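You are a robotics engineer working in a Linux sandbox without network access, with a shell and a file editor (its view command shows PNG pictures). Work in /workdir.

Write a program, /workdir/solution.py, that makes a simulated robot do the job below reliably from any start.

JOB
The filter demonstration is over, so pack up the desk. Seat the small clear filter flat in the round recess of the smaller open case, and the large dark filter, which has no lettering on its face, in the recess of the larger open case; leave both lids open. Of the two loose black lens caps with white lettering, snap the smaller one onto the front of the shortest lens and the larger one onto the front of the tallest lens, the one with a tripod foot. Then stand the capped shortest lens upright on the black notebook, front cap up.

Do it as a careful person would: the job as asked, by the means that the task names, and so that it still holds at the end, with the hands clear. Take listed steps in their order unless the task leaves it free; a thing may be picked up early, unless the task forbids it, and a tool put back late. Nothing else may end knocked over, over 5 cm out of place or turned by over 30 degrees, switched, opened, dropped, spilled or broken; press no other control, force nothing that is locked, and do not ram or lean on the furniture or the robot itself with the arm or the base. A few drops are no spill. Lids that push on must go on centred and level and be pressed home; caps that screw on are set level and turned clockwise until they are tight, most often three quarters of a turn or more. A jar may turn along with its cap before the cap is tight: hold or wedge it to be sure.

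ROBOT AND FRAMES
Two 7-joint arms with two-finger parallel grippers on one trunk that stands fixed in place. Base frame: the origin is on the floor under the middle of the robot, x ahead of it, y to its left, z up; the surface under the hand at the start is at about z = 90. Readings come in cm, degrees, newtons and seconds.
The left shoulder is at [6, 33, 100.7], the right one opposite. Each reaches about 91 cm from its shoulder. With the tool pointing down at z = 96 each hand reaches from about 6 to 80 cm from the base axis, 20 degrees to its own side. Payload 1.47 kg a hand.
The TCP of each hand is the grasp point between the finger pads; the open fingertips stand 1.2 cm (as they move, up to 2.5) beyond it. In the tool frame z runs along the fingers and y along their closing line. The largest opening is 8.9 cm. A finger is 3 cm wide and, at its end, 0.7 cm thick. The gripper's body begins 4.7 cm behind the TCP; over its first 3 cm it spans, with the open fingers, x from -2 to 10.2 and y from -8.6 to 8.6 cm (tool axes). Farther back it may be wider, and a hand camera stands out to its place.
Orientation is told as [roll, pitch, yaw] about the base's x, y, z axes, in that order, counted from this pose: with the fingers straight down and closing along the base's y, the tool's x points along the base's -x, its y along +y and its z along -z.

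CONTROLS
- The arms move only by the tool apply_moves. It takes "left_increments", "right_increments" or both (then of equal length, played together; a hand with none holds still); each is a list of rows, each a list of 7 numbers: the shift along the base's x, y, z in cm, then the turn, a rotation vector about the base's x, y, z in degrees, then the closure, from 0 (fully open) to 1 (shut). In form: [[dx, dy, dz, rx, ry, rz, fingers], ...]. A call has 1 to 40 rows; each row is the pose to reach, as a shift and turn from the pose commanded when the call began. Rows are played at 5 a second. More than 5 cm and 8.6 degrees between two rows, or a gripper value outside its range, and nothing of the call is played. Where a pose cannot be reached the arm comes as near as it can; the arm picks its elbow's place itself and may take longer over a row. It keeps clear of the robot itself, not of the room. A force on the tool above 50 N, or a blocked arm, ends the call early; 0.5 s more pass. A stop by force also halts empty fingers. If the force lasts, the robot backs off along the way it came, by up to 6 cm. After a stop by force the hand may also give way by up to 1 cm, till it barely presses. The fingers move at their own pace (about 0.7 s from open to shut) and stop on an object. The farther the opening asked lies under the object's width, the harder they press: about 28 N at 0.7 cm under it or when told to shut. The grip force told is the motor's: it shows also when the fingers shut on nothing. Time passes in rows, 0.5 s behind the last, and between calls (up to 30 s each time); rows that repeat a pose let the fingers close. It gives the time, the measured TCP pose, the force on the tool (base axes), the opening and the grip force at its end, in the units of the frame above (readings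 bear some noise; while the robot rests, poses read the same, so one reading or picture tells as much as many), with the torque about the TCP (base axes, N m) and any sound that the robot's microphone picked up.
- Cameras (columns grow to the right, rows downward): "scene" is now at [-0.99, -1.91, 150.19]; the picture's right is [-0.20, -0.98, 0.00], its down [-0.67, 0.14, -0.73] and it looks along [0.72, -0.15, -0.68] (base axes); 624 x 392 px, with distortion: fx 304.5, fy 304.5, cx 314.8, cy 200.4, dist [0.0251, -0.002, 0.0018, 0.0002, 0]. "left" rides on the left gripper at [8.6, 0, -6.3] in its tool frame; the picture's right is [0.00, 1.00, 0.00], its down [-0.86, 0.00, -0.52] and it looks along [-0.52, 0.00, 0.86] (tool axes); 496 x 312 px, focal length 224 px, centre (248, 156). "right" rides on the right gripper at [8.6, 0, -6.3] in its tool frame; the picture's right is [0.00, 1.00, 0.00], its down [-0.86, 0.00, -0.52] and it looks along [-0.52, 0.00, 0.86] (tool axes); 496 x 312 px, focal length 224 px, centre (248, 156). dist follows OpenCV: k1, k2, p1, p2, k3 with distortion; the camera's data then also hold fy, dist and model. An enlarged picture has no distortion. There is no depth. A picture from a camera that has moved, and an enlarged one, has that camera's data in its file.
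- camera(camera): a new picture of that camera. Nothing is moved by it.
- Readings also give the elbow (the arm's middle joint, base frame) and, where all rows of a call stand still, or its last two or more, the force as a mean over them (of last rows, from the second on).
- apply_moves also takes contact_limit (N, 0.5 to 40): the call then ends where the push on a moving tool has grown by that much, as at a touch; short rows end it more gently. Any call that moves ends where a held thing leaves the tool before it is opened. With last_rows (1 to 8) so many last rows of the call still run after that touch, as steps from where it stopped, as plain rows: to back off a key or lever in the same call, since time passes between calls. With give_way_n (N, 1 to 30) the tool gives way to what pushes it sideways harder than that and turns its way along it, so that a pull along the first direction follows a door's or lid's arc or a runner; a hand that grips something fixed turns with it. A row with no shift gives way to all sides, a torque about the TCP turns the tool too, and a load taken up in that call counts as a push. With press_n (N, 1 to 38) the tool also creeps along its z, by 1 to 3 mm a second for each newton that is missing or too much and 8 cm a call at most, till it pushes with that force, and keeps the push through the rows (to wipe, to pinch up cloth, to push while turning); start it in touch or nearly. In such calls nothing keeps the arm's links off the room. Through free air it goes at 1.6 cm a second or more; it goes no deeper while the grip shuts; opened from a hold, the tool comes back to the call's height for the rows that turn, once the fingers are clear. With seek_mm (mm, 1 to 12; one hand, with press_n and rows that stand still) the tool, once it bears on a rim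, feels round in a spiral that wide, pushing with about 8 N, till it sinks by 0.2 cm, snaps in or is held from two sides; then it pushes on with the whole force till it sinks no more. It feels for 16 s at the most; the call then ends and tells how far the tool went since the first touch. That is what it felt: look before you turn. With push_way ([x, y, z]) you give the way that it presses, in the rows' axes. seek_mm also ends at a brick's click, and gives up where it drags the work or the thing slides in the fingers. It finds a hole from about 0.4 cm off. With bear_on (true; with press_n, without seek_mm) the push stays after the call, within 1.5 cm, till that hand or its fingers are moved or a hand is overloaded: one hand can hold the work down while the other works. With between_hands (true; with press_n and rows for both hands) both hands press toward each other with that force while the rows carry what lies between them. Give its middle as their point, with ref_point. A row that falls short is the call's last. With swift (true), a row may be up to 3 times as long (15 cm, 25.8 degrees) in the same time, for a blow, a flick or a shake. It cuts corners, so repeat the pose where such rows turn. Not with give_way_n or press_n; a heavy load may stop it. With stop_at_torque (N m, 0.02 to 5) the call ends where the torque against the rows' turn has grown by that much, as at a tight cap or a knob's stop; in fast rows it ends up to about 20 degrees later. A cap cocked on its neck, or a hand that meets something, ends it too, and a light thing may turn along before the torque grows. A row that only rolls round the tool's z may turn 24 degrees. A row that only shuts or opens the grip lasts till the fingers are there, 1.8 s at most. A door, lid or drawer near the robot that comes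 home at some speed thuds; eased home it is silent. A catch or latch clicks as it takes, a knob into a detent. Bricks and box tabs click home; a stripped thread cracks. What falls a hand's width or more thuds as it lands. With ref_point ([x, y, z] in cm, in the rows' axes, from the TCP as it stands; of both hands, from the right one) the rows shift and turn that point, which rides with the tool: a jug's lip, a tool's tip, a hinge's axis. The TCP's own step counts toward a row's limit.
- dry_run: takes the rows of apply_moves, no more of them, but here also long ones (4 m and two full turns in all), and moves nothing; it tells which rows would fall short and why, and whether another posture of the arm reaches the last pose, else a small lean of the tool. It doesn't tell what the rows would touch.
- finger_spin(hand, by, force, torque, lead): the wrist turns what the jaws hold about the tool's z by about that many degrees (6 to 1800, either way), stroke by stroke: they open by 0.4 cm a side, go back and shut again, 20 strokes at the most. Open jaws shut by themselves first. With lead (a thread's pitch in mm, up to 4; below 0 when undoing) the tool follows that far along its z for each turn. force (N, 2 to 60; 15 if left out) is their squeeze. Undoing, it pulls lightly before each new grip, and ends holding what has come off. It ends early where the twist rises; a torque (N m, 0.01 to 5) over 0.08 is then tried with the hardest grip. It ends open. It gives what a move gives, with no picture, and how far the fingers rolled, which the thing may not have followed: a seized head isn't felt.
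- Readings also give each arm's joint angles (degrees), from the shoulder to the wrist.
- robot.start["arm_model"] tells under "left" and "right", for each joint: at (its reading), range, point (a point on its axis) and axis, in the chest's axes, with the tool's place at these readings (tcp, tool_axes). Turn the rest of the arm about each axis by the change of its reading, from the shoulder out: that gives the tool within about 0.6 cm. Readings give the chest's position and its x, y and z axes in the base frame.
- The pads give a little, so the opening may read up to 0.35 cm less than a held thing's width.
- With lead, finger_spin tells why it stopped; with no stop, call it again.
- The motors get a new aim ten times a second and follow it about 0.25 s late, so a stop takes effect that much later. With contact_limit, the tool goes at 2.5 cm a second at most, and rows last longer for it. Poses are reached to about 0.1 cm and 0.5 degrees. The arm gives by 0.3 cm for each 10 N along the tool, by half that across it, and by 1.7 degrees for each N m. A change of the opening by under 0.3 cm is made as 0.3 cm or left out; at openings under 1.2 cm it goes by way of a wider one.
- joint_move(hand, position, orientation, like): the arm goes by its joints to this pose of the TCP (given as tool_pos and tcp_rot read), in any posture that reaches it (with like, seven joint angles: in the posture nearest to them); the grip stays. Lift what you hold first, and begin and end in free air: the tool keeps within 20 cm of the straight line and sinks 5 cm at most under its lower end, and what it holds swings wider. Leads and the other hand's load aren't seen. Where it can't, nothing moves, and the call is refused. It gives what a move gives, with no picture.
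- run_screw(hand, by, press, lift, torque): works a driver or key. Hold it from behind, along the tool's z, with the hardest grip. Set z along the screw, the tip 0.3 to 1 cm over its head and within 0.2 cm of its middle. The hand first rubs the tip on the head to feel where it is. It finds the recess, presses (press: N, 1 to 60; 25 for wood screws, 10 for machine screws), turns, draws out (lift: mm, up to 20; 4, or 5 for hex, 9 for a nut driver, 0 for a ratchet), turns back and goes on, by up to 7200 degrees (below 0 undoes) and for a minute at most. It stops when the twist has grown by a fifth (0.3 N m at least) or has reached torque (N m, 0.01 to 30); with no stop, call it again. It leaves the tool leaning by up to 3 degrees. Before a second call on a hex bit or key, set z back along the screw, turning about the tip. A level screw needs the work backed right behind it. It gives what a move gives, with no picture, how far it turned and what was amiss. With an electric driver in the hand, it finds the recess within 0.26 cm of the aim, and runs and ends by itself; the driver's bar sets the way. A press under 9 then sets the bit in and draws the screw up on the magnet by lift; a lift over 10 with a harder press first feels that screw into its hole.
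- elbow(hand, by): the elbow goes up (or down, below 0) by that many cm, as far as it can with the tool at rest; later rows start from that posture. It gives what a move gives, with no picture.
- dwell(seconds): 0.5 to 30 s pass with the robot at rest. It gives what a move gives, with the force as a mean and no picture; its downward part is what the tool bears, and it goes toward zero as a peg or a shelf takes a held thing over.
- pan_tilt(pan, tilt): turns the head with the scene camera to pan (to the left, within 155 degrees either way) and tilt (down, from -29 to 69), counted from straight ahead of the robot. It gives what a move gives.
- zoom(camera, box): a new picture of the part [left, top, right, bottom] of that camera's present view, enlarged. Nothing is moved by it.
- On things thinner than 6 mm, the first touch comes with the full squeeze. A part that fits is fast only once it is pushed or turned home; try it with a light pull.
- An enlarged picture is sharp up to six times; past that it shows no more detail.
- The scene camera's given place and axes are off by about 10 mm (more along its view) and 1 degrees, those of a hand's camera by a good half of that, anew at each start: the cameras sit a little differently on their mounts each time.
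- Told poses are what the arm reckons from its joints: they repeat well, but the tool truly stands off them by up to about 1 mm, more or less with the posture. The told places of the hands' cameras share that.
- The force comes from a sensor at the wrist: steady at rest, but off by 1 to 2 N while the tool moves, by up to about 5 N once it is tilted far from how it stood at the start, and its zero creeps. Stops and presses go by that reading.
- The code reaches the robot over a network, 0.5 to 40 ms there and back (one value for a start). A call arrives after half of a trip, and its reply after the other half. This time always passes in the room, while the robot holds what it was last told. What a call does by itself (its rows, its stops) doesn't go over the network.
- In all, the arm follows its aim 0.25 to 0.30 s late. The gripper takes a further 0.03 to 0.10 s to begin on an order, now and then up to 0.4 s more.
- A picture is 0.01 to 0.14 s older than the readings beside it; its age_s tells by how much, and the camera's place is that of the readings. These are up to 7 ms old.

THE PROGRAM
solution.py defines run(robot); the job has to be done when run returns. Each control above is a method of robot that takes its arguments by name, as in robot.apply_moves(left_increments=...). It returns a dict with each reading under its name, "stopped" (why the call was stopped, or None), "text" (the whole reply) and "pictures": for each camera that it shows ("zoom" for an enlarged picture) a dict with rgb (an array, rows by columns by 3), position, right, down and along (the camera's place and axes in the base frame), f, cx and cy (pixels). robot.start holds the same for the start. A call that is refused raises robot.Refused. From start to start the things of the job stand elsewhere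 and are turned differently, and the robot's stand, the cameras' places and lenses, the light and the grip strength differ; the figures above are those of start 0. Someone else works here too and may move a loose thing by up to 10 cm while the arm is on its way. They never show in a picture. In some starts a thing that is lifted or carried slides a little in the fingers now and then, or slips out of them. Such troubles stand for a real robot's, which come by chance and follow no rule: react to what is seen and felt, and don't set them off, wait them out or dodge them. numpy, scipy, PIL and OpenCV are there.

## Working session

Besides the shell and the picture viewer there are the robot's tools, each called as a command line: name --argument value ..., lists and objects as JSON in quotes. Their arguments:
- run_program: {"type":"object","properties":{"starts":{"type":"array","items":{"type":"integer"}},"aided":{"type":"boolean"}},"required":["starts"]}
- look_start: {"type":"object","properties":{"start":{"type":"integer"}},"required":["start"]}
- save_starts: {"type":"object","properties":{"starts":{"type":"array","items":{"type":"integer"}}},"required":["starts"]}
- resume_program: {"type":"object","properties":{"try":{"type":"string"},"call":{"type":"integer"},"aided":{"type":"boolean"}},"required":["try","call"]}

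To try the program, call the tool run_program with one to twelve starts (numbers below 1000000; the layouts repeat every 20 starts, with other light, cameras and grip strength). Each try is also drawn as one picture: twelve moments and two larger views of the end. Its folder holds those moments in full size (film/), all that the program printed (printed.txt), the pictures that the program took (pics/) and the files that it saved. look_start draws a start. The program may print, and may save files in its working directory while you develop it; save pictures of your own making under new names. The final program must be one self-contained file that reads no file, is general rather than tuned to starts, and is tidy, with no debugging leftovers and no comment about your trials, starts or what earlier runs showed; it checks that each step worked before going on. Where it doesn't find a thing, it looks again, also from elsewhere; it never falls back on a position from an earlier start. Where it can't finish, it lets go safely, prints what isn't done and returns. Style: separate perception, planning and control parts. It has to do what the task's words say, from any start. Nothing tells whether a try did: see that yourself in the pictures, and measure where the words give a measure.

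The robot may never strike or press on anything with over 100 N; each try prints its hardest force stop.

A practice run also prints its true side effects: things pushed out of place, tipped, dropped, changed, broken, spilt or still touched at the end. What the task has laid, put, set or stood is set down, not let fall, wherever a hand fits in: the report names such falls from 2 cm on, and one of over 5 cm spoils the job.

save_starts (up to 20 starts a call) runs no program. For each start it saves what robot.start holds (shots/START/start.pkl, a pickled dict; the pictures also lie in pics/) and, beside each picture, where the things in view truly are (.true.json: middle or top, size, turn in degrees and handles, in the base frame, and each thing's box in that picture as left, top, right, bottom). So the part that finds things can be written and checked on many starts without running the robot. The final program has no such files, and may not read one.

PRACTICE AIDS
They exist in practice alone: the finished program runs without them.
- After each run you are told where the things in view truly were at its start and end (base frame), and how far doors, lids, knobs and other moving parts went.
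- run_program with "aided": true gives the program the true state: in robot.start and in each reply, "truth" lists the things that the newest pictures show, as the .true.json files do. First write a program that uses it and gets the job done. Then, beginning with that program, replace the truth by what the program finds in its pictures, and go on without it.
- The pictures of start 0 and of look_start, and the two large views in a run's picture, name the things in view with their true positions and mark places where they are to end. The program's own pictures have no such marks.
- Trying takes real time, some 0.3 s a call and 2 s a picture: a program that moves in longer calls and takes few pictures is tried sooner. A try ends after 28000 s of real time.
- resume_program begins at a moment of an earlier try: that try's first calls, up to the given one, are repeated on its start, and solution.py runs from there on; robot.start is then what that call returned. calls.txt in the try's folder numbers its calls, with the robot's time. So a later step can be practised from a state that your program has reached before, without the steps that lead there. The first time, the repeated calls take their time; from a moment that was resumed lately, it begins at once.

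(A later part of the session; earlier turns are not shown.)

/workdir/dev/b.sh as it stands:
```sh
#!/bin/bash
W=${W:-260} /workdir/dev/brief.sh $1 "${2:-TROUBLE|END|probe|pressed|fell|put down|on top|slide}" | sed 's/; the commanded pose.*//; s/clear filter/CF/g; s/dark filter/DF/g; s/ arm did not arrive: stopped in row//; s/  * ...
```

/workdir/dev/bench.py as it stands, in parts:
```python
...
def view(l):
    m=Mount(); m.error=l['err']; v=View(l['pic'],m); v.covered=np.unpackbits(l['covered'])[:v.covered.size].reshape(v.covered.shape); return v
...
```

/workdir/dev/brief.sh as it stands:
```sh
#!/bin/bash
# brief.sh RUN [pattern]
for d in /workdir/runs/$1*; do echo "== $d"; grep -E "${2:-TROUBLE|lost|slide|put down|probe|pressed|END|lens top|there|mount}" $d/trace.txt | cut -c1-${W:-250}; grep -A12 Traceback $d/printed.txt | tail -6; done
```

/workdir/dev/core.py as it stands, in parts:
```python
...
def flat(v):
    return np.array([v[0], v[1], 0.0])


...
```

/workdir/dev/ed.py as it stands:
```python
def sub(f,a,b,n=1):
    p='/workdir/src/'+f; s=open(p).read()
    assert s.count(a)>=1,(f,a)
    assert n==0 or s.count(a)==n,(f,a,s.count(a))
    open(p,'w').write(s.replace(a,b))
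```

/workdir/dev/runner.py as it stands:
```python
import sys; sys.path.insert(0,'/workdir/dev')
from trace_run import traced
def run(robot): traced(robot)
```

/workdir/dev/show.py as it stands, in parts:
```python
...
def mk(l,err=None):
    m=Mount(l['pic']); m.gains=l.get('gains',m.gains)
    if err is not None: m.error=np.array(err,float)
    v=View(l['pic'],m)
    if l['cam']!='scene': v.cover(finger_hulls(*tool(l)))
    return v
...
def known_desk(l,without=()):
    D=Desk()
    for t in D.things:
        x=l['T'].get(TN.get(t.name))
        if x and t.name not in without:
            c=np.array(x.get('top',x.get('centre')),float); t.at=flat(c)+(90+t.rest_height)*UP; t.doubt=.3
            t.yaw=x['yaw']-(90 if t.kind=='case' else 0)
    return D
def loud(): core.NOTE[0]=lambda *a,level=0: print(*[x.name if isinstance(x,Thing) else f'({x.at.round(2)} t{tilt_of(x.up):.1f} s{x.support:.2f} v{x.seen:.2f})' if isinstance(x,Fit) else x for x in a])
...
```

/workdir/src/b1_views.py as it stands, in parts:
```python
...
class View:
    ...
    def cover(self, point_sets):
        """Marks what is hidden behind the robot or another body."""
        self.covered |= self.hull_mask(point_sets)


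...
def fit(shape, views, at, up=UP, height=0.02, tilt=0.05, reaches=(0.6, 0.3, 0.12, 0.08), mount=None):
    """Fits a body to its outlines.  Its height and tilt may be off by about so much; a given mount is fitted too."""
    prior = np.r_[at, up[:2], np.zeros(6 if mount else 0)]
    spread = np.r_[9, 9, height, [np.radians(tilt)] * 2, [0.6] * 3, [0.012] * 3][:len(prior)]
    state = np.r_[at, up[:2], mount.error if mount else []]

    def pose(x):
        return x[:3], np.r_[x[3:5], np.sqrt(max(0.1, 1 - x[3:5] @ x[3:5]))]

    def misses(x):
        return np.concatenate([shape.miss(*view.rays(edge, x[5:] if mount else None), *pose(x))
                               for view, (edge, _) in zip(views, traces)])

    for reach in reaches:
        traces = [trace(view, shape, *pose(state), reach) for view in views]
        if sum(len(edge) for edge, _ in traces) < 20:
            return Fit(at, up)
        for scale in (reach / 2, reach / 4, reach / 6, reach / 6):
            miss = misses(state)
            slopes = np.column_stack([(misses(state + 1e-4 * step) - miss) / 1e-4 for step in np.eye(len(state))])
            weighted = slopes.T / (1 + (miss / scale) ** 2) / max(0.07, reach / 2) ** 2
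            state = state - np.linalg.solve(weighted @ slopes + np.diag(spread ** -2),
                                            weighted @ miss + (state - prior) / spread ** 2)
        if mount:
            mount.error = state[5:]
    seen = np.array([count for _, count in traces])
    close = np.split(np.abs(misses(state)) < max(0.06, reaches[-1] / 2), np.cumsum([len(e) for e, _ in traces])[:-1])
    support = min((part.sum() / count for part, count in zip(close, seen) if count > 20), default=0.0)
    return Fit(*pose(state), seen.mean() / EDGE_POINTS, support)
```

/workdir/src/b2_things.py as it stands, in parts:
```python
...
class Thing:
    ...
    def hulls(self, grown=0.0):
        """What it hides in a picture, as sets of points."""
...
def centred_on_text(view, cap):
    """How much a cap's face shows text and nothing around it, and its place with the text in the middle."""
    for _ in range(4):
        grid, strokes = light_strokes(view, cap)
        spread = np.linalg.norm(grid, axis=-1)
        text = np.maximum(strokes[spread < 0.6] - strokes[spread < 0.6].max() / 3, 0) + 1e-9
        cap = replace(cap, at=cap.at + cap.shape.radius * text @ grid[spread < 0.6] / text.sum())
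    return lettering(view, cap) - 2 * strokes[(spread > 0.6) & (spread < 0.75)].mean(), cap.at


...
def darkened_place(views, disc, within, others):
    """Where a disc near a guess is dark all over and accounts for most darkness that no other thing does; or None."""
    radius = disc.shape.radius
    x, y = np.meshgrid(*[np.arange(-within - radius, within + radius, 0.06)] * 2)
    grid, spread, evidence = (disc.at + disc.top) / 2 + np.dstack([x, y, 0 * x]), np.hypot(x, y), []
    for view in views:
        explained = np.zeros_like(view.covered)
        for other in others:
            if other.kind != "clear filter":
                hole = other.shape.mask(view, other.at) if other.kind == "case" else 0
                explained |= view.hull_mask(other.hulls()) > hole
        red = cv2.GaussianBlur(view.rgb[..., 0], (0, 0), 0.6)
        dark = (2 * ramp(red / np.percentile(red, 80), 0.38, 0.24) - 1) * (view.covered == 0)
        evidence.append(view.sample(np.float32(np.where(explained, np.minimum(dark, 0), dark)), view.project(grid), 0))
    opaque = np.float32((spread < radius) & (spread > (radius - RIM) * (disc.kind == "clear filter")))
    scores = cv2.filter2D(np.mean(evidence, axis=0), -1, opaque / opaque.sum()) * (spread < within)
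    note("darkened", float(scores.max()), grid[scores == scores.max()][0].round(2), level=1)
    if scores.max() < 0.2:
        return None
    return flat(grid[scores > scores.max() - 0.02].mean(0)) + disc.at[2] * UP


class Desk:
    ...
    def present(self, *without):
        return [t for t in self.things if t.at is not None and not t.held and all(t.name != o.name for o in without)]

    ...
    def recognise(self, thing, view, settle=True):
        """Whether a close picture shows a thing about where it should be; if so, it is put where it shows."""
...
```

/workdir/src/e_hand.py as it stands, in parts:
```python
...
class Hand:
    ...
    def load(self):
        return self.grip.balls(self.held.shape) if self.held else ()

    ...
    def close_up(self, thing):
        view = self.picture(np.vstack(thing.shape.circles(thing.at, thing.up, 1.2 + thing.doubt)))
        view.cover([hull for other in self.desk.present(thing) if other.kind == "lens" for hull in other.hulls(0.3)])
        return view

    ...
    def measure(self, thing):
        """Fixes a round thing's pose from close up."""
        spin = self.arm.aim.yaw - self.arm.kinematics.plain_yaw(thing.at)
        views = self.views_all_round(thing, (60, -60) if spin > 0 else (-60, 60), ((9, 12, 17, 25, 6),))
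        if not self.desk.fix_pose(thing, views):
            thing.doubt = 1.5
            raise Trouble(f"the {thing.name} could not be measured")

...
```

View /workdir/view/a.png

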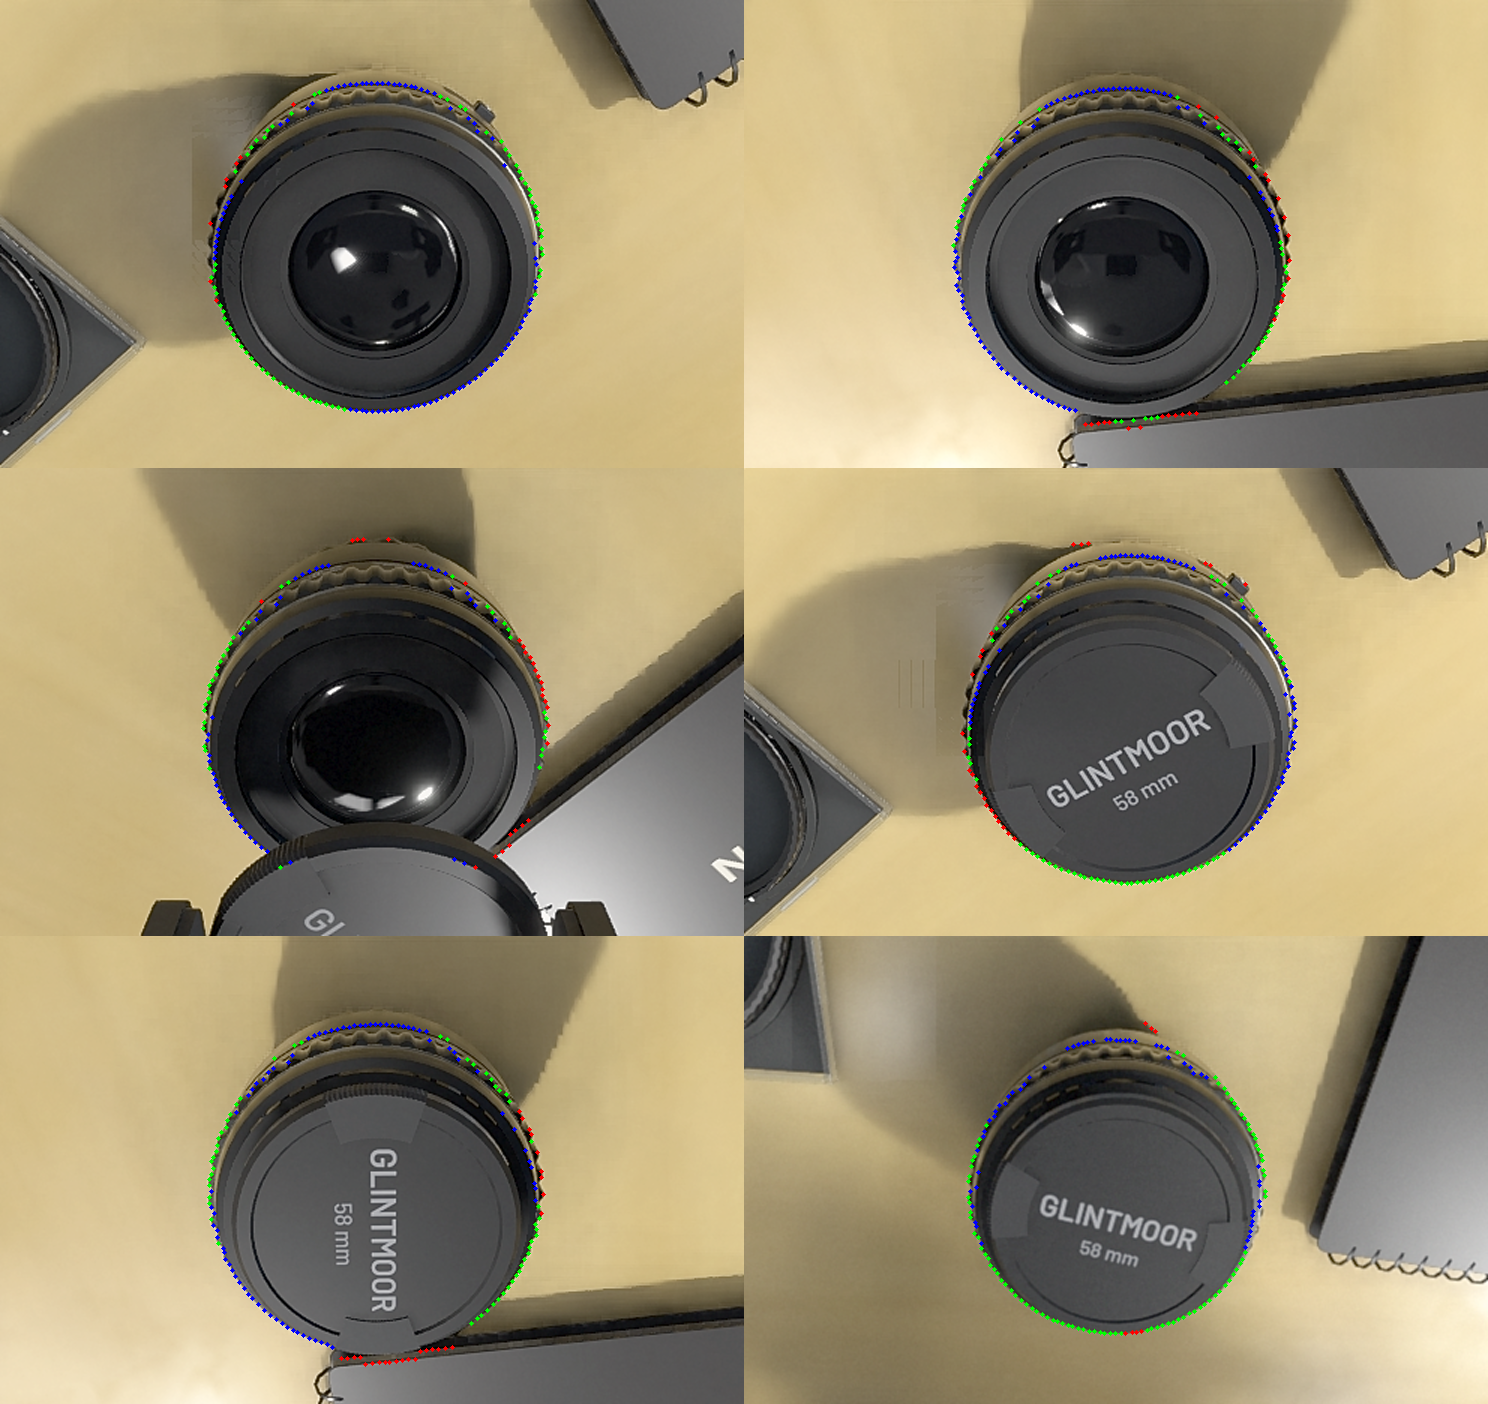

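```bash
cd /workdir/dev; python3 - <<'E'
from ed import sub
sub('b1_views.py','max(0.06, reaches[-1] / 2)','max(0.1, reaches[-1] / 2)')
sub('b2_things.py','if scores.max() < 0.2:','if scores.max() < 0.12:')
sub('e_hand.py','''        view.cover([hull for other in self.desk.present(thing) if other.kind == "lens" for hull in other.hulls(0.3)])
''','''        for other in self.desk.present(thing):
            if other.kind in ("lens", "book"):
                view.cover(other.hulls(0.3))
''')
sub('f_job.py','''        for _ in range(4):
            for _, case in pairs:
                self.measure(case)
''','''        for slides_made in range(4):
            for _, case in pairs:
                expected = case.at
                self.measure(case)
                if slides_made:
                    case.slid = case.slid + flat(case.at - expected)
''')
E
cd ..; bash dev/build.sh; cp dev/runner.py solution.py; python3 - <<'E'
import sys; sys.path.insert(0,'/workdir/dev')
from show import *
L=load('033_start64'); loud()
for i in (61,62,78,79,81,82,100,101):
    l=L[i-1]; v=mk(l,l['err']); D=known_desk(l); t=D['short lens']; D['notebook'].yaw+=90; D['notebook'].at+=[.4,.5,0]; t.doubt=.8; t.at=t.at+[.3,-.3,0]
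    v.cover(D['notebook'].hulls(.3)); print(i,D.recognise(t,v),v.covered.mean().round(2))
E
```

```text
recognise short lens [ 43.04 -20.85  89.9 ] 0.78 1.0
61 True 0.06
recognise short lens [ 43.02 -21.11  89.87] 0.66 0.78
62 True 0.12
recognise short lens [ 42.93 -20.91  89.94] 0.76 1.0
78 True 0.06
recognise short lens [ 42.89 -21.17  89.88] 0.72 0.78
79 True 0.12
recognise short lens [ 42.89 -20.92  89.9 ] 0.78 1.0
81 True 0.08
recognise short lens [ 42.89 -21.11  89.87] 0.73 0.78
82 True 0.13
recognise short lens [ 42.77 -21.04  89.88] 0.73 1.0
100 True 0.16
recognise short lens [ 42.82 -20.99  89.91] 0.82 1.0
101 True 0.04
```

run_program --starts '[205,87,90,95,96,99]' --aided true

```text
start 205: the program ran to its end; ended at 813 s after 527 calls; force stops 0; side effects: none; picture: runs/037_start205/film.png
truly, at the start (base frame, cm): 58mm UV filter middle [32.8, 3.6, 90.3], turned 166.0 degrees; 58mm UV filter case top [55.9, 14.8, 90.3], turned 65.0 degrees; 77mm polarizing filter middle [39.0, -3.0, 90.2], turned -90.0 degrees; 77mm polarizing filter case top [54.0, -3.0, 90.3], turned 90.0 degrees; standard prime lens middle [48.0, -16.0, 93.6], turned -90.0 degrees; telephoto zoom lens middle [52.0, 25.0, 101.5], turned -90.0 degrees; standard prime rear cap middle [48.0, -16.0, 90.7], turned -90.0 degrees; notebook middle [52.0, -33.0, 90.6], turned -90.0 degrees; telephoto lens focus ring middle [52.0, 25.0, 107.3], turned to 0.0 degrees (shut 0.0, open 110.0); telephoto lens zoom ring middle [52.0, 25.0, 102.5], turned to 0.0 degrees (shut 0.0, open 80.0); standard lens focus ring middle [48.0, -16.0, 94.9], turned to 0.0 degrees (shut 0.0, open 110.0); standard prime front cap middle [37.0, -19.0, 90.4], turned -90.0 degrees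; tripod collar middle [52.0, 23.6, 97.2], turned to 0.0 degrees (shut 0.0, open 90.0); 77mm polarizer ring middle [39.0, -3.0, 90.6], turned to -0.0 degrees (shut 0.0, open 360.0); telephoto zoom front cap middle [38.0, 25.0, 90.4], turned -90.0 degrees; 77mm polarizing filter case middle [54.0, -3.0, 90.4], turned 90.0 degrees
truly, at the end (base frame, cm): 58mm UV filter middle [57.5, 11.1, 90.7], turned -158.0 degrees; 58mm UV filter case top [57.4, 11.1, 90.3], turned 66.0 degrees; 77mm polarizing filter middle [54.1, -3.1, 90.5], turned -60.0 degrees; 77mm polarizing filter case top [54.0, -3.0, 90.3], turned 90.0 degrees; standard prime lens middle [52.3, -33.1, 94.9], turned -92.0 degrees; telephoto zoom lens middle [52.1, 25.0, 101.5], turned -90.0 degrees; standard prime rear cap middle [52.3, -33.1, 92.0], turned -92.0 degrees; notebook middle [52.0, -33.0, 90.6], turned -90.0 degrees
truly, parts that move: telephoto lens focus ring turns from 0 (shut) to 110 (open) degrees: 0 at the start, 0 to 0 on the way, 0 at the end; telephoto lens zoom ring turns from 0 (shut) to 80 (open) degrees: 0 at the start, 0 to 0 on the way, 0 at the end; standard lens focus ring turns from 0 (shut) to 110 (open) degrees: 0 at the start, 0 to 0 on the way, 0 at the end; tripod collar turns from 0 (shut) to 90 (open) degrees: 0 at the start, 0 to 0 on the way, 0 at the end; 77mm polarizer ring turns from 0 (shut) to 360 (open) degrees: -0 at the start, -0.2 to -0 on the way, -0.2 at the end; 77mm polarizing filter case lid turns from 0 (shut) to 175 (open) degrees: 175 at the start, 175 to 175 on the way, 175 at the end; 58mm UV filter case lid turns from 0 (shut) to 175 (open) degrees: 175 at the start, 175 to 175 on the way, 175 at the end; 58mm neutral density filter case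 lid turns from 0 (shut) to 175 (open) degrees: -0 at the start, -0 to -0 on the way, -0 at the end
cpu 16 pics 79

start 87: the program ran to its end; ended at 1093 s after 705 calls; force stops 0; side effects: none; picture: runs/037_start87/film.png
truly, at the start (base frame, cm): 58mm UV filter middle [39.7, 3.7, 90.3], turned -165.0 degrees; 58mm UV filter case top [72.5, 11.3, 90.7], turned -43.0 degrees; 77mm polarizing filter middle [44.0, -3.0, 90.2], turned -90.0 degrees; 77mm polarizing filter case top [58.9, -3.1, 90.6], turned 91.0 degrees; standard prime lens middle [53.0, -16.0, 93.6], turned -90.0 degrees; telephoto zoom lens middle [57.0, 25.0, 101.5], turned -90.0 degrees; standard prime rear cap middle [53.0, -16.0, 90.7], turned -90.0 degrees; notebook middle [57.0, -33.0, 90.6], turned -90.0 degrees; telephoto lens focus ring middle [57.0, 25.0, 107.3], turned to 0.0 degrees (shut 0.0, open 110.0); telephoto lens zoom ring middle [57.0, 25.0, 102.5], turned to 0.0 degrees (shut 0.0, open 80.0); standard lens focus ring middle [53.0, -16.0, 94.9], turned to 0.0 degrees (shut 0.0, open 110.0); standard prime front cap middle [42.0, -19.0, 90.4], turned -90.0 degrees; tripod collar middle [57.0, 23.6, 97.2], turned to 0.0 degrees (shut 0.0, open 90.0); telephoto zoom front cap middle [43.0, 25.0, 90.4], turned -90.0 degrees; 77mm polarizer ring middle [44.0, -3.0, 90.6], turned to 0.0 degrees (shut 0.0, open 360.0); telephoto zoom rear cap middle [57.0, 25.0, 90.7], turned -90.0 degrees
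truly, at the end (base frame, cm): 58mm UV filter middle [72.4, 15.3, 90.7], turned 139.0 degrees; 58mm UV filter case top [72.3, 15.3, 90.3], turned -41.0 degrees; 77mm polarizing filter middle [58.7, -2.9, 90.5], turned -61.0 degrees; 77mm polarizing filter case top [58.8, -2.8, 90.3], turned 93.0 degrees; standard prime lens middle [56.9, -33.1, 94.9], turned -90.0 degrees; telephoto zoom lens middle [57.1, 25.0, 101.5], turned -90.0 degrees; standard prime rear cap middle [56.9, -33.1, 92.0], turned -90.0 degrees; notebook middle [57.0, -33.0, 90.6], turned -90.0 degrees
truly, parts that move: telephoto lens focus ring turns from 0 (shut) to 110 (open) degrees: 0 at the start, 0 to 0 on the way, 0 at the end; telephoto lens zoom ring turns from 0 (shut) to 80 (open) degrees: 0 at the start, 0 to 0 on the way, 0 at the end; standard lens focus ring turns from 0 (shut) to 110 (open) degrees: 0 at the start, 0 to 0 on the way, 0 at the end; tripod collar turns from 0 (shut) to 90 (open) degrees: 0 at the start, 0 to 0 on the way, 0 at the end; 77mm polarizer ring turns from 0 (shut) to 360 (open) degrees: 0 at the start, -0.1 to 0 on the way, -0.1 at the end; 58mm UV filter case lid turns from 0 (shut) to 175 (open) degrees: 175 at the start, 174.8 to 175 on the way, 175 at the end; 77mm polarizing filter case lid turns from 0 (shut) to 175 (open) degrees: 175 at the start, 175 to 175 on the way, 175 at the end; 58mm neutral density filter case lid turns from 0 (shut) to 175 (open) degrees: -0 at the start, -0 to -0 on the way, -0 at the end
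cpu 28 pics 105

start 90: the program ran to its end; ended at 821 s after 530 calls; force stops 0; side effects: none; picture: runs/037_start90/film.png
truly, at the start (base frame, cm): 58mm UV filter middle [33.0, 0.8, 90.3], turned -57.0 degrees; 58mm UV filter case top [57.1, 13.2, 90.3], turned -34.0 degrees; 77mm polarizing filter middle [34.0, -8.0, 90.2], turned -90.0 degrees; 77mm polarizing filter case top [49.0, -8.0, 90.3], turned 90.0 degrees; standard prime lens middle [43.0, -21.0, 93.6], turned -90.0 degrees; telephoto zoom lens middle [47.0, 20.0, 101.5], turned -90.0 degrees; standard prime rear cap middle [43.0, -21.0, 90.7], turned -90.0 degrees; notebook middle [46.9, -39.2, 90.6], turned 168.0 degrees; telephoto lens focus ring middle [47.0, 20.0, 107.3], turned to 0.0 degrees (shut 0.0, open 110.0); standard lens focus ring middle [43.0, -21.0, 94.9], turned to 0.0 degrees (shut 0.0, open 110.0); telephoto lens zoom ring middle [47.0, 20.0, 102.5], turned to 0.0 degrees (shut 0.0, open 80.0); 77mm polarizer ring middle [34.0, -8.0, 90.6], turned to -0.0 degrees (shut 0.0, open 360.0); standard prime front cap middle [32.0, -24.0, 90.4], turned -90.0 degrees; tripod collar middle [47.0, 18.6, 97.2], turned to 0.0 degrees (shut 0.0, open 90.0); 77mm polarizing filter case middle [49.0, -8.0, 90.4], turned 90.0 degrees; telephoto zoom front cap middle [33.0, 20.0, 90.4], turned -90.0 degrees
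truly, at the end (base frame, cm): 58mm UV filter middle [58.5, 12.7, 90.7], turned 13.0 degrees; 58mm UV filter case top [58.5, 12.7, 90.3], turned -34.0 degrees; 77mm polarizing filter middle [49.0, -8.0, 90.5], turned -102.0 degrees; 77mm polarizing filter case top [49.0, -8.0, 90.3], turned 90.0 degrees; standard prime lens middle [46.8, -38.8, 94.9], turned -87.0 degrees; telephoto zoom lens middle [47.0, 20.0, 101.5], turned -90.0 degrees; standard prime rear cap middle [46.8, -38.8, 92.0], turned -87.0 degrees; notebook middle [46.9, -39.2, 90.6], turned 168.0 degrees
truly, parts that move: telephoto lens focus ring turns from 0 (shut) to 110 (open) degrees: 0 at the start, 0 to 0 on the way, 0 at the end; standard lens focus ring turns from 0 (shut) to 110 (open) degrees: 0 at the start, 0 to 0 on the way, 0 at the end; telephoto lens zoom ring turns from 0 (shut) to 80 (open) degrees: 0 at the start, 0 to 0 on the way, 0 at the end; 77mm polarizer ring turns from 0 (shut) to 360 (open) degrees: -0 at the start, -1.2 to -0 on the way, -1.2 at the end; tripod collar turns from 0 (shut) to 90 (open) degrees: 0 at the start, 0 to 0 on the way, 0 at the end; 77mm polarizing filter case lid turns from 0 (shut) to 175 (open) degrees: 175 at the start, 175 to 175 on the way, 175 at the end; 58mm UV filter case lid turns from 0 (shut) to 175 (open) degrees: 175 at the start, 175 to 175 on the way, 175 at the end; wide lens focus ring turns from 0 (shut) to 110 (open) degrees: 0 at the start, 0 to 0 on the way, 0 at the end
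cpu 20 pics 79

start 95: the program ran to its end; ended at 966 s after 652 calls; force stops 0; side effects: none; picture: runs/037_start95/film.png
truly, at the start (base frame, cm): 58mm UV filter middle [35.6, 24.3, 90.3], turned 82.0 degrees; 58mm UV filter case top [36.3, 14.8, 90.7], turned -10.0 degrees; 77mm polarizing filter middle [33.9, 6.9, 90.9], turned -90.0 degrees; 77mm polarizing filter case top [49.0, 7.0, 90.3], turned 90.0 degrees; standard prime lens middle [43.0, -6.0, 93.6], turned -90.0 degrees; telephoto zoom lens middle [47.0, 35.0, 101.5], turned -90.0 degrees; standard prime rear cap middle [43.0, -6.0, 90.7], turned -90.0 degrees; notebook middle [45.2, -24.5, 90.6], turned 84.0 degrees; standard lens focus ring middle [43.0, -6.0, 94.9], turned to 0.0 degrees (shut 0.0, open 110.0); 77mm polarizing filter case middle [49.0, 7.0, 90.4], turned 90.0 degrees; telephoto lens focus ring middle [47.0, 35.0, 107.3], turned to 0.0 degrees (shut 0.0, open 110.0); 77mm polarizer ring middle [34.0, 6.9, 91.3], turned to -0.0 degrees (shut 0.0, open 360.0); standard prime front cap middle [32.0, -9.0, 90.4], turned -90.0 degrees; 58mm UV filter case lid middle [34.9, 7.0, 90.2], turned to 175.0 degrees (shut 0.0, open 175.0); 77mm polarizing filter case lid middle [58.8, 7.0, 90.6], turned to 175.0 degrees (shut 0.0, open 175.0); 58mm neutral density filter case lid middle [65.4, -12.6, 91.2], turned to -0.0 degrees (shut 0.0, open 175.0)
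truly, at the end (base frame, cm): 58mm UV filter middle [36.3, 14.8, 90.7], turned 39.0 degrees; 58mm UV filter case top [36.3, 14.7, 90.3], turned -10.0 degrees; 77mm polarizing filter middle [49.0, 7.1, 90.6], turned -7.0 degrees; 77mm polarizing filter case top [48.9, 7.1, 90.3], turned 89.0 degrees; standard prime lens middle [45.2, -24.1, 94.9], turned -93.0 degrees; telephoto zoom lens middle [47.0, 35.0, 101.5], turned -90.0 degrees; standard prime rear cap middle [45.2, -24.1, 92.0], turned -93.0 degrees; notebook middle [45.2, -24.5, 90.6], turned 84.0 degrees
truly, parts that move: standard lens focus ring turns from 0 (shut) to 110 (open) degrees: 0 at the start, 0 to 0 on the way, 0 at the end; telephoto lens focus ring turns from 0 (shut) to 110 (open) degrees: 0 at the start, 0 to 0 on the way, 0 at the end; 77mm polarizer ring turns from 0 (shut) to 360 (open) degrees: -0 at the start, -0.2 to 0.3 on the way, -0 at the end; 58mm UV filter case lid turns from 0 (shut) to 175 (open) degrees: 175 at the start, 175 to 175 on the way, 175 at the end; 77mm polarizing filter case lid turns from 0 (shut) to 175 (open) degrees: 175 at the start, 175 to 175 on the way, 175 at the end; 58mm neutral density filter case lid turns from 0 (shut) to 175 (open) degrees: -0 at the start, -0 to -0 on the way, -0 at the end; telephoto lens zoom ring turns from 0 (shut) to 80 (open) degrees: 0 at the start, 0 to 0 on the way, 0 at the end; tripod collar turns from 0 (shut) to 90 (open) degrees: 0 at the start, 0 to 0 on the way, 0 at the end
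cpu 15 pics 87

start 96: the program ran to its end; ended at 2319 s after 1409 calls; force stops 0; side effects: none; picture: runs/037_start96/film.png
truly, at the start (base frame, cm): 58mm UV filter middle [36.8, -8.5, 90.3], turned 44.0 degrees; 58mm UV filter case top [62.5, 2.9, 90.7], turned -16.0 degrees; 77mm polarizing filter middle [39.2, -8.0, 90.9], turned -89.0 degrees; 77mm polarizing filter case top [54.0, -8.1, 90.9], turned 90.0 degrees; standard prime lens middle [48.0, -21.0, 93.6], turned -90.0 degrees; telephoto zoom lens middle [52.0, 20.0, 101.5], turned -90.0 degrees; standard prime rear cap middle [48.0, -21.0, 90.7], turned -90.0 degrees; notebook middle [52.0, -38.0, 90.6], turned -90.0 degrees; telephoto lens focus ring middle [52.0, 20.0, 107.3], turned to 0.0 degrees (shut 0.0, open 110.0); telephoto lens zoom ring middle [52.0, 20.0, 102.5], turned to 0.0 degrees (shut 0.0, open 80.0); tripod collar middle [52.0, 18.6, 97.2], turned to 0.0 degrees (shut 0.0, open 90.0); telephoto zoom front cap middle [38.0, 20.0, 90.4], turned -90.0 degrees; standard lens focus ring middle [48.0, -21.0, 94.9], turned to 0.0 degrees (shut 0.0, open 110.0); standard prime front cap middle [37.0, -24.0, 90.4], turned -90.0 degrees; 77mm polarizer ring middle [39.2, -8.0, 91.3], turned to 0.0 degrees (shut 0.0, open 360.0); telephoto zoom rear cap middle [52.0, 20.0, 90.7], turned -90.0 degrees
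truly, at the end (base frame, cm): 58mm UV filter middle [63.9, 6.8, 90.7], turned 39.0 degrees; 58mm UV filter case top [63.9, 6.8, 90.3], turned -15.0 degrees; 77mm polarizing filter middle [55.8, -10.1, 90.5], turned -90.0 degrees; 77mm polarizing filter case top [55.8, -10.1, 90.3], turned 91.0 degrees; standard prime lens middle [52.4, -38.0, 94.9], turned -98.0 degrees; telephoto zoom lens middle [52.0, 20.0, 101.5], turned -90.0 degrees; standard prime rear cap middle [52.4, -38.0, 92.0], turned -98.0 degrees; notebook middle [52.0, -38.0, 90.6], turned -90.0 degrees
truly, parts that move: telephoto lens focus ring turns from 0 (shut) to 110 (open) degrees: 0 at the start, 0 to 0 on the way, 0 at the end; telephoto lens zoom ring turns from 0 (shut) to 80 (open) degrees: 0 at the start, 0 to 0 on the way, 0 at the end; tripod collar turns from 0 (shut) to 90 (open) degrees: 0 at the start, 0 to 0 on the way, 0 at the end; standard lens focus ring turns from 0 (shut) to 110 (open) degrees: 0 at the start, 0 to 0 on the way, 0 at the end; 77mm polarizer ring turns from 0 (shut) to 360 (open) degrees: 0 at the start, -1.5 to 0 on the way, -1.5 at the end; 58mm UV filter case lid turns from 0 (shut) to 175 (open) degrees: 175 at the start, 175 to 175 on the way, 175 at the end; 77mm polarizing filter case lid turns from 0 (shut) to 175 (open) degrees: 175 at the start, 175 to 175 on the way, 175 at the end; 58mm neutral density filter case lid turns from 0 (shut) to 175 (open) degrees: -0 at the start, -0 to -0 on the way, -0 at the end
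Not done: putting the short lens on the notebook; the short lens does not stay in sight.
cpu 48 pics 269

start 99: the program ran to its end; ended at 989 s after 627 calls; force stops 0; side effects: none; picture: runs/037_start99/film.png
truly, at the start (base frame, cm): 58mm UV filter middle [33.3, -1.3, 90.3], turned 156.0 degrees; 58mm UV filter case top [62.1, 4.4, 90.7], turned -55.0 degrees; 77mm polarizing filter middle [34.0, -8.0, 90.5], turned -90.0 degrees; 77mm polarizing filter case top [48.7, -8.4, 90.7], turned 92.0 degrees; standard prime lens middle [43.0, -21.0, 93.6], turned -90.0 degrees; telephoto zoom lens middle [47.0, 20.0, 101.5], turned -90.0 degrees; standard prime rear cap middle [43.0, -21.0, 90.7], turned -90.0 degrees; notebook middle [47.0, -38.0, 90.6], turned -90.0 degrees; telephoto lens focus ring middle [47.0, 20.0, 107.3], turned to 0.0 degrees (shut 0.0, open 110.0); telephoto lens zoom ring middle [47.0, 20.0, 102.5], turned to 0.0 degrees (shut 0.0, open 80.0); tripod collar middle [47.0, 18.6, 97.2], turned to 0.0 degrees (shut 0.0, open 90.0); 77mm polarizer ring middle [34.0, -8.0, 90.9], turned to 0.0 degrees (shut 0.0, open 360.0); telephoto zoom front cap middle [33.0, 20.0, 90.4], turned -90.0 degrees; telephoto zoom rear cap middle [47.0, 20.0, 90.7], turned -90.0 degrees; 77mm polarizing filter case middle [48.7, -8.4, 90.7], turned 92.0 degrees; standard lens focus ring middle [43.0, -21.0, 94.9], turned to 0.0 degrees (shut 0.0, open 110.0)
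truly, at the end (base frame, cm): 58mm UV filter middle [63.6, 8.3, 90.7], turned -178.0 degrees; 58mm UV filter case top [63.6, 8.2, 90.3], turned -53.0 degrees; 77mm polarizing filter middle [48.8, -8.5, 90.5], turned -117.0 degrees; 77mm polarizing filter case top [48.7, -8.5, 90.3], turned 92.0 degrees; standard prime lens middle [47.2, -38.1, 94.9], turned -116.0 degrees; telephoto zoom lens middle [47.0, 20.0, 101.5], turned -90.0 degrees; standard prime rear cap middle [47.2, -38.1, 92.0], turned -116.0 degrees; notebook middle [47.0, -38.0, 90.6], turned -90.0 degrees
truly, parts that move: telephoto lens focus ring turns from 0 (shut) to 110 (open) degrees: 0 at the start, 0 to 0 on the way, 0 at the end; telephoto lens zoom ring turns from 0 (shut) to 80 (open) degrees: 0 at the start, 0 to 0 on the way, 0 at the end; tripod collar turns from 0 (shut) to 90 (open) degrees: 0 at the start, 0 to 0 on the way, 0 at the end; 77mm polarizer ring turns from 0 (shut) to 360 (open) degrees: 0 at the start, 0 to 2.1 on the way, 2.1 at the end; standard lens focus ring turns from 0 (shut) to 110 (open) degrees: 0 at the start, 0 to 3.3 on the way, 3.2 at the end; wide lens focus ring turns from 0 (shut) to 110 (open) degrees: 0 at the start, 0 to 0 on the way, 0 at the end; 58mm UV filter case lid turns from 0 (shut) to 175 (open) degrees: 175 at the start, 175 to 175 on the way, 175 at the end; 77mm polarizing filter case lid turns from 0 (shut) to 175 (open) degrees: 175 at the start, 175 to 175 on the way, 175 at the end
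cpu 21 pics 101
```

```bash
cd /workdir; dev/b.sh 037 'TROUBLE|END|probe|pressed|fell|on top'
```

```text
== 037_start205
405s #48 probe CF 0.41 0.72 0.02
505s #56 probe DF 0.40 0.77 0.03
619s #64 pressed 17 True 0.15 [-0.03 -0.08 0.12]
736s #72 pressed 20 True 0.15 [0.07 0.14 0.03]
END CF: [0.1 0. 0.3] t0/0 z[90.3, 91.0] | DF: [ 0.1 -0.1 0.1] t0/0 z[90.3, 90.8] | small cap: [0. 0. 2.9] t0/0 z[97.4, 98.2] | large cap: [ 0. 0. 10.8] t0/0 z[112.0, 112.7] | short lens: [ 0.3 -0.1 4.3] t0/0 z[92.1, 97.6]
== 037_start87
460s #53 probe CF 0.33 0.72 0.11
470s #53 TROUBLE the CF did not lie flat in its recess
553s #63 TROUBLE the fingers missed the CF
677s #74 probe CF 0.30 0.62 0.03
787s #82 probe DF 0.30 0.69 0.05
903s #90 pressed 17 True 0.13 [-0.04 0.1 -0.03]
1018s #98 pressed 20 True 0.22 [-0.01 0.07 -0.15]
END CF: [0. 0. 0.3] t0/0 z[90.3, 91.0] | DF: [-0.1 -0.1 0.1] t0/0 z[90.3, 90.8] | small cap: [0. 0. 2.9] t0/0 z[97.4, 98.2] | large cap: [ 0. 0. 10.8] t0/0 z[112.0, 112.7] | short lens: [-0.1 -0.1 4.3] t0/0 z[92.1, 97.6]
== 037_start90
432s #48 probe CF 0.37 0.67 0.01
537s #56 probe DF 0.50 0.88 0.05
638s #64 pressed 20 True 0.23 [0.01 0.03 0.11]
748s #72 pressed 20 True 0.15 [-0.02 0.12 -0.03]
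END CF: [0. 0. 0.3] t0/0 z[90.3, 91.0] | DF: [0. 0. 0.1] t0/0 z[90.3, 90.8] | small cap: [0. 0. 2.9] t0/0 z[97.4, 98.2] | large cap: [ 0. 0. 10.8] t0/0 z[112.0, 112.7] | short lens: [-0.1 0.4 4.3] t0/0 z[92.1, 97.6]
== 037_start95
388s #45 probe CF 0.35 0.64 -0.00
495s #53 probe DF 0.39 1.07 0.34
503s #53 TROUBLE the DF did not lie flat in its recess
665s #64 probe DF 0.39 0.81 0.09
776s #72 pressed 20 True 0.16 [ 0.09 -0.09 0.08]
891s #80 pressed 20 True 0.21 [-0.03 -0.05 -0.08]
END CF: [0. 0.1 0.3] t0/0 z[90.3, 91.0] | DF: [0.1 0. 0.2] t1/0 z[90.3, 90.9] | small cap: [0. 0. 2.9] t0/0 z[97.4, 98.2] | large cap: [ 0. 0. 10.8] t0/0 z[112.0, 112.7] | short lens: [0. 0.4 4.3] t0/0 z[92.1, 97.6]
== 037_start96
239s #33 TROUBLE the right 9 (right hand): the held thing left the tool
239s #33 fell DF [39.1 4.2 t0 z90.0 y-76.0] [39.1 4. 90. ] [39.1 4. 95.3]
729s #73 probe CF 0.27 0.50 -0.06
851s #81 probe DF 0.47 0.82 0.02
908s #88 TROUBLE the right 8 (right hand): the held thing left the tool
908s #88 fell small cap [41.7 -19.9 t110 z89.6 y-113.0] [ 46.1 -20.2 90. ] [ 46.1 -20.2 101.8]
918s #90 on top small cap [38.2 -18.9 t180 z90.0 y-126.0] short lens None
929s #92 on top small cap [38.2 -18.9 t180 z90.0 y-126.0] large case None
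1122s #108 TROUBLE the right 8 (right hand): the held thing left the tool
1122s #108 fell small cap [45.4 -20.2 t0 z96.3 y-99.0] [ 46. -21.2 90. ] [ 45.9 -21.3 101.8]
1132s #110 on top small cap [45.4 -20.2 t0 z96.3 y-99.0] short lens [ 45.26029253 -20.11513991 96.02459303]
1267s #120 TROUBLE the right 8 (right hand): the held thing left the tool
1267s #120 fell small cap [46.2 -23.4 t0 z96.3 y-133.0] [ 46.6 -22.4 90. ] [ 46.6 -22.4 101.8]
1278s #122 on top small cap [46.2 -23.4 t0 z96.3 y-133.0] short lens [ 46.33929394 -23.20593305 96.02674348]
1399s #133 TROUBLE the small cap does not meet the short lens where it should
1399s #133 fell small cap [47.9 -20.3 t0 z96.2 y-151.0] [ 47.9 -20.9 90. ] [ 48. -20.9 99.4]
1410s #135 on top small cap [47.9 -20.3 t0 z96.2 y-151.0] short lens [ 47.75856422 -20.30717843 96.02013068]
1565s #146 pressed 32 False 0.37 [0.04 0.04 0.04]
1565s #146 TROUBLE the small cap did not snap on
1697s #154 pressed 23 True 0.41 [0. 0.02 0. ]
1811s #162 pressed 17 True 0.14 [ 0.01 0.02 -0.02]
1879s #168 TROUBLE the short lens does not stand capped on the notebook
1946s #184 TROUBLE the short lens does not stay in sight
2007s #198 TROUBLE the short lens does not stay in sight
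2067s #212 TROUBLE the short lens does not stay in sight
2127s #226 TROUBLE the short lens does not stay in sight
2190s #240 TROUBLE the short lens does not stay in sight
2252s #254 TROUBLE the short lens does not stay in sight
2313s #268 TROUBLE the short lens does not stay in sight
END CF: [0. 0. 0.3] t0/0 z[90.3, 91.0] | DF: [0. 0. 0.1] t0/0 z[90.3, 90.8] | small cap: [0. 0.1 3. ] t0/0 z[97.5, 98.3] | large cap: [ 0. 0. 10.8] t0/0 z[112.0, 112.7] | short lens: [0.4 0. 4.3] t0/0 z[92.1, 97.6]
== 037_start99
238s #33 TROUBLE the right 10 (right hand): the held thing left the tool
238s #33 fell DF [41.5 1.6 t0 z90.0 y-122.0] [42.2 2.1 90.1] [42.1 2.1 95.7]
248s #35 on top DF [41.5 1.6 t0 z90.0 y-122.0] large case None
491s #60 probe CF 0.35 0.66 0.03
606s #68 probe DF 0.28 0.68 0.07
708s #76 pressed 20 True 0.27 [-0.07 -0.12 -0.09]
818s #84 pressed 20 True 0.18 [ 0.06 -0.03 -0.03]
866s #89 TROUBLE the right 9 (right hand): the held thing left the tool
866s #89 fell short lens [46.1 -33.4 t0 z92.1 y-103.0] [ 47.3 -38. 90.1] [ 47.2 -38.1 101.1]
878s #91 on top short lens [46.1 -33.4 t0 z92.1 y-103.0] notebook [ 46.31865742 -33.43968697 97.37114766]
END CF: [-0.1 0.1 0.3] t0/0 z[90.3, 91.0] | DF: [0.1 0. 0.1] t0/0 z[90.3, 90.8] | small cap: [0. 0. 2.9] t0/0 z[97.4, 98.2] | large cap: [ 0. 0. 10.8] t0/0 z[112.0, 112.7] | short lens: [ 0.2 -0.1 4.3] t0/0 z[92.1, 97.6]
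```

```bash
cd /workdir; awk '{t=$1+0} t>=1500 && t<=1885' runs/037_start96/trace.txt | grep -E "press|touches|true-grip|lens top|gripped|confirmed|measured (small cap|short)" | cut -c1-230
```

```text
1513s #145 gripped small cap right 6.01 22.8
1515s #145    true-grip [-0.03 -0.02  0.05] tilt 1
1518s #146 confirmed short lens [47.7 -20.3 t0 z90.8 y-93.0] (0.07,0.07,90.00 t0.0 s0.82 v0.69)
1520s #146    true-grip [-0.02 -0.05  0.07] tilt 1
1542s #146 touches small cap [[0.02, -0.01, 0.26], [0.22, -0.1, 0.37], [0.04, 0.22, 0.38], [-0.24, 0.08, 0.39], [-0.04, -0.25, 0.41]] -> [ 0.02 -0.01  0.26]
1545s #146 press 5 [ 0.02  0.01 -0.04] [-0.3 -0.9  4.4] []
1546s #146 press 8 [ 0.04  0.06 -0.12] [-0.2 -1.2  7.9] []
1548s #146 press 11 [ 0.05  0.05 -0.13] [ 0.6 -0.3 10.8] []
1550s #146 press 14 [ 0.06  0.04 -0.14] [ 0.6  0.5 12.7] []
1551s #146 press 17 [ 0.04  0.01 -0.16] [ 0.6  0.  17.4] []
1553s #146 press 20 [ 0.06 -0.01 -0.18] [ 0.2 -0.4 19.2] []
1554s #146 press 23 [ 0.07  0.   -0.22] [ 0.2 -1.1 22.7] []
1556s #146 press 26 [ 0.07  0.   -0.38] [-0.7 -1.5 26. ] []
1558s #146 press 29 [ 0.06  0.02 -0.39] [ 0.4 -1.7 27.9] []
1559s #146 press 32 [ 0.05  0.05 -0.41] [ 0.6 -2.2 32.8] []
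1562s #146 press 21.67 [ 0.06  0.08 -0.39] [ 1.  -0.8 21.2] []
1564s #146 press 11.33 [ 0.04  0.09 -0.38] [ 0.9 -0.5 10.9] []
1565s #146 press 1.00 [ 0.02  0.05 -0.35] [ 0.2 -0.6  1. ] []
1565s #146 pressed 32 False 0.37 [0.04 0.04 0.04]
1607s #149 measured short lens [48.0 -20.4 t0 z90.8 y-93.0] (0.02,0.06,90.05 t0.6 s0.78 v1.00) (0.05,0.09,90.00 t0.0 s0.77 v1.00)
1631s #152 measured small cap [35.5 -32.4 t0 z90.0 y-79.0] (-0.02,0.08,90.09 t3.2 s1.00 v1.00) (-0.03,0.08,90.00 t0.0 s1.00 v1.00)
1636s #153 confirmed small cap [35.5 -32.4 t0 z90.0 y-79.0] (-0.07,0.07,89.99 t0.0 s1.00 v1.00)
1646s #153 gripped small cap right 6.01 22.8
1648s #153    true-grip [0.07 0.08 0.07] tilt 0
1651s #154 confirmed short lens [48.0 -20.4 t0 z90.8 y-93.0] (-0.09,0.11,90.00 t0.0 s0.88 v0.68)
1652s #154    true-grip [0.16 0.11 0.11] tilt 0
1672s #154 touches small cap [[0.01, 0.01, 0.3], [-0.22, 0.0, 0.4], [-0.02, -0.22, 0.41], [0.26, 0.01, 0.41], [0.0, 0.29, 0.42]] -> [0.01 0.01 0.3 ]
1682s #154 press 5 [ 0.06  0.   -0.05] [-1.  -0.9  4.9] []
1683s #154 press 8 [ 0.07  0.02 -0.1 ] [-0.2 -1.3  8.1] []
1685s #154 press 11 [ 0.05  0.01 -0.09] [ 0.8 -0.7 10.2] []
1686s #154 press 14 [ 0.07  0.01 -0.09] [-0.5 -0.9 14. ] []
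1688s #154 press 17 [ 0.07  0.03 -0.14] [ 0.2 -1.2 16.6] []
1689s #154 press 20 [ 0.05  0.01 -0.21] [ 0.8 -0.4 20. ] []
1691s #154 press 23 [ 0.08  0.04 -0.28] [ 2.6 -0.6 20.9] ['snap']
1694s #154 press 15.67 [ 0.08  0.06 -0.45] [ 1.6 -1.  16. ] []
1696s #154 press 8.33 [ 0.06  0.05 -0.43] [ 1.4 -0.3  7.8] []
1697s #154 press 1.00 [ 0.02  0.03 -0.41] [ 0.3 -0.7  1.1] []
1697s #154 pressed 23 True 0.41 [0.   0.02 0.  ]
1747s #161 confirmed large cap [38.0 20.0 t0 z90.0 y-90.0] (-0.02,0.01,89.99 t0.0 s1.00 v1.00)
1758s #161 gripped large cap left 7.88 27.5
1760s #161    true-grip [ 0.07 -0.03 -0.07] tilt 0
1763s #162 confirmed tall lens [52.0 20.0 t0 z90.8 y-90.0] (0.03,-0.03,90.03 t0.0 s0.98 v0.36)
1765s #162    true-grip [-0.   -0.01 -0.07] tilt 0
1790s #162 touches large cap [[-0.0, -0.01, 0.12], [-0.12, 0.13, 0.13], [-0.22, -0.14, 0.23], [0.23, -0.19, 0.26], [0.15, 0.26, 0.25]] -> [-0.06  0.06  0.12]
1798s #162 press 5 [ 0.03  0.04 -0.11] [-0.2  0.6  5.4] []
1800s #162 press 8 [-0.01  0.03 -0.12] [0.1 0.5 8. ] []
1801s #162 press 11 [ 0.02  0.   -0.13] [-0.3  0.9 10.9] []
1803s #162 press 14 [-0.01 -0.01 -0.14] [ 0.   0.8 13.4] []
1804s #162 press 17 [ 0.01  0.01 -0.24] [-0.9  1.3 16.6] ['snap']
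1808s #162 press 11.67 [ 0.01  0.   -0.25] [ 0.2  0.8 11.8] []
1809s #162 press 6.33 [ 0.    0.   -0.25] [1.  0.4 6. ] []
1811s #162 press 1.00 [ 0.05  0.01 -0.24] [0.2 0.4 2.1] []
1811s #162 pressed 17 True 0.14 [ 0.01  0.02 -0.02]
1838s #166 measured short lens [48.1 -20.3 t0 z90.8 y-94.0] (-0.41,0.18,90.16 t4.4 s0.89 v1.00) (-0.03,0.08,90.00 t0.0 s0.73 v1.00)
1843s #167 confirmed short lens [48.1 -20.3 t0 z90.8 y-94.0] (-0.14,0.02,90.00 t0.0 s0.73 v1.00)
1855s #167 gripped short lens right 7.40 23.6
1857s #167    true-grip [ 0.12  0.06 -0.04] tilt 0
1860s #168    true-grip [ 0.15  0.07 -0.09] tilt 0
1877s #168 lens top 0.33
```

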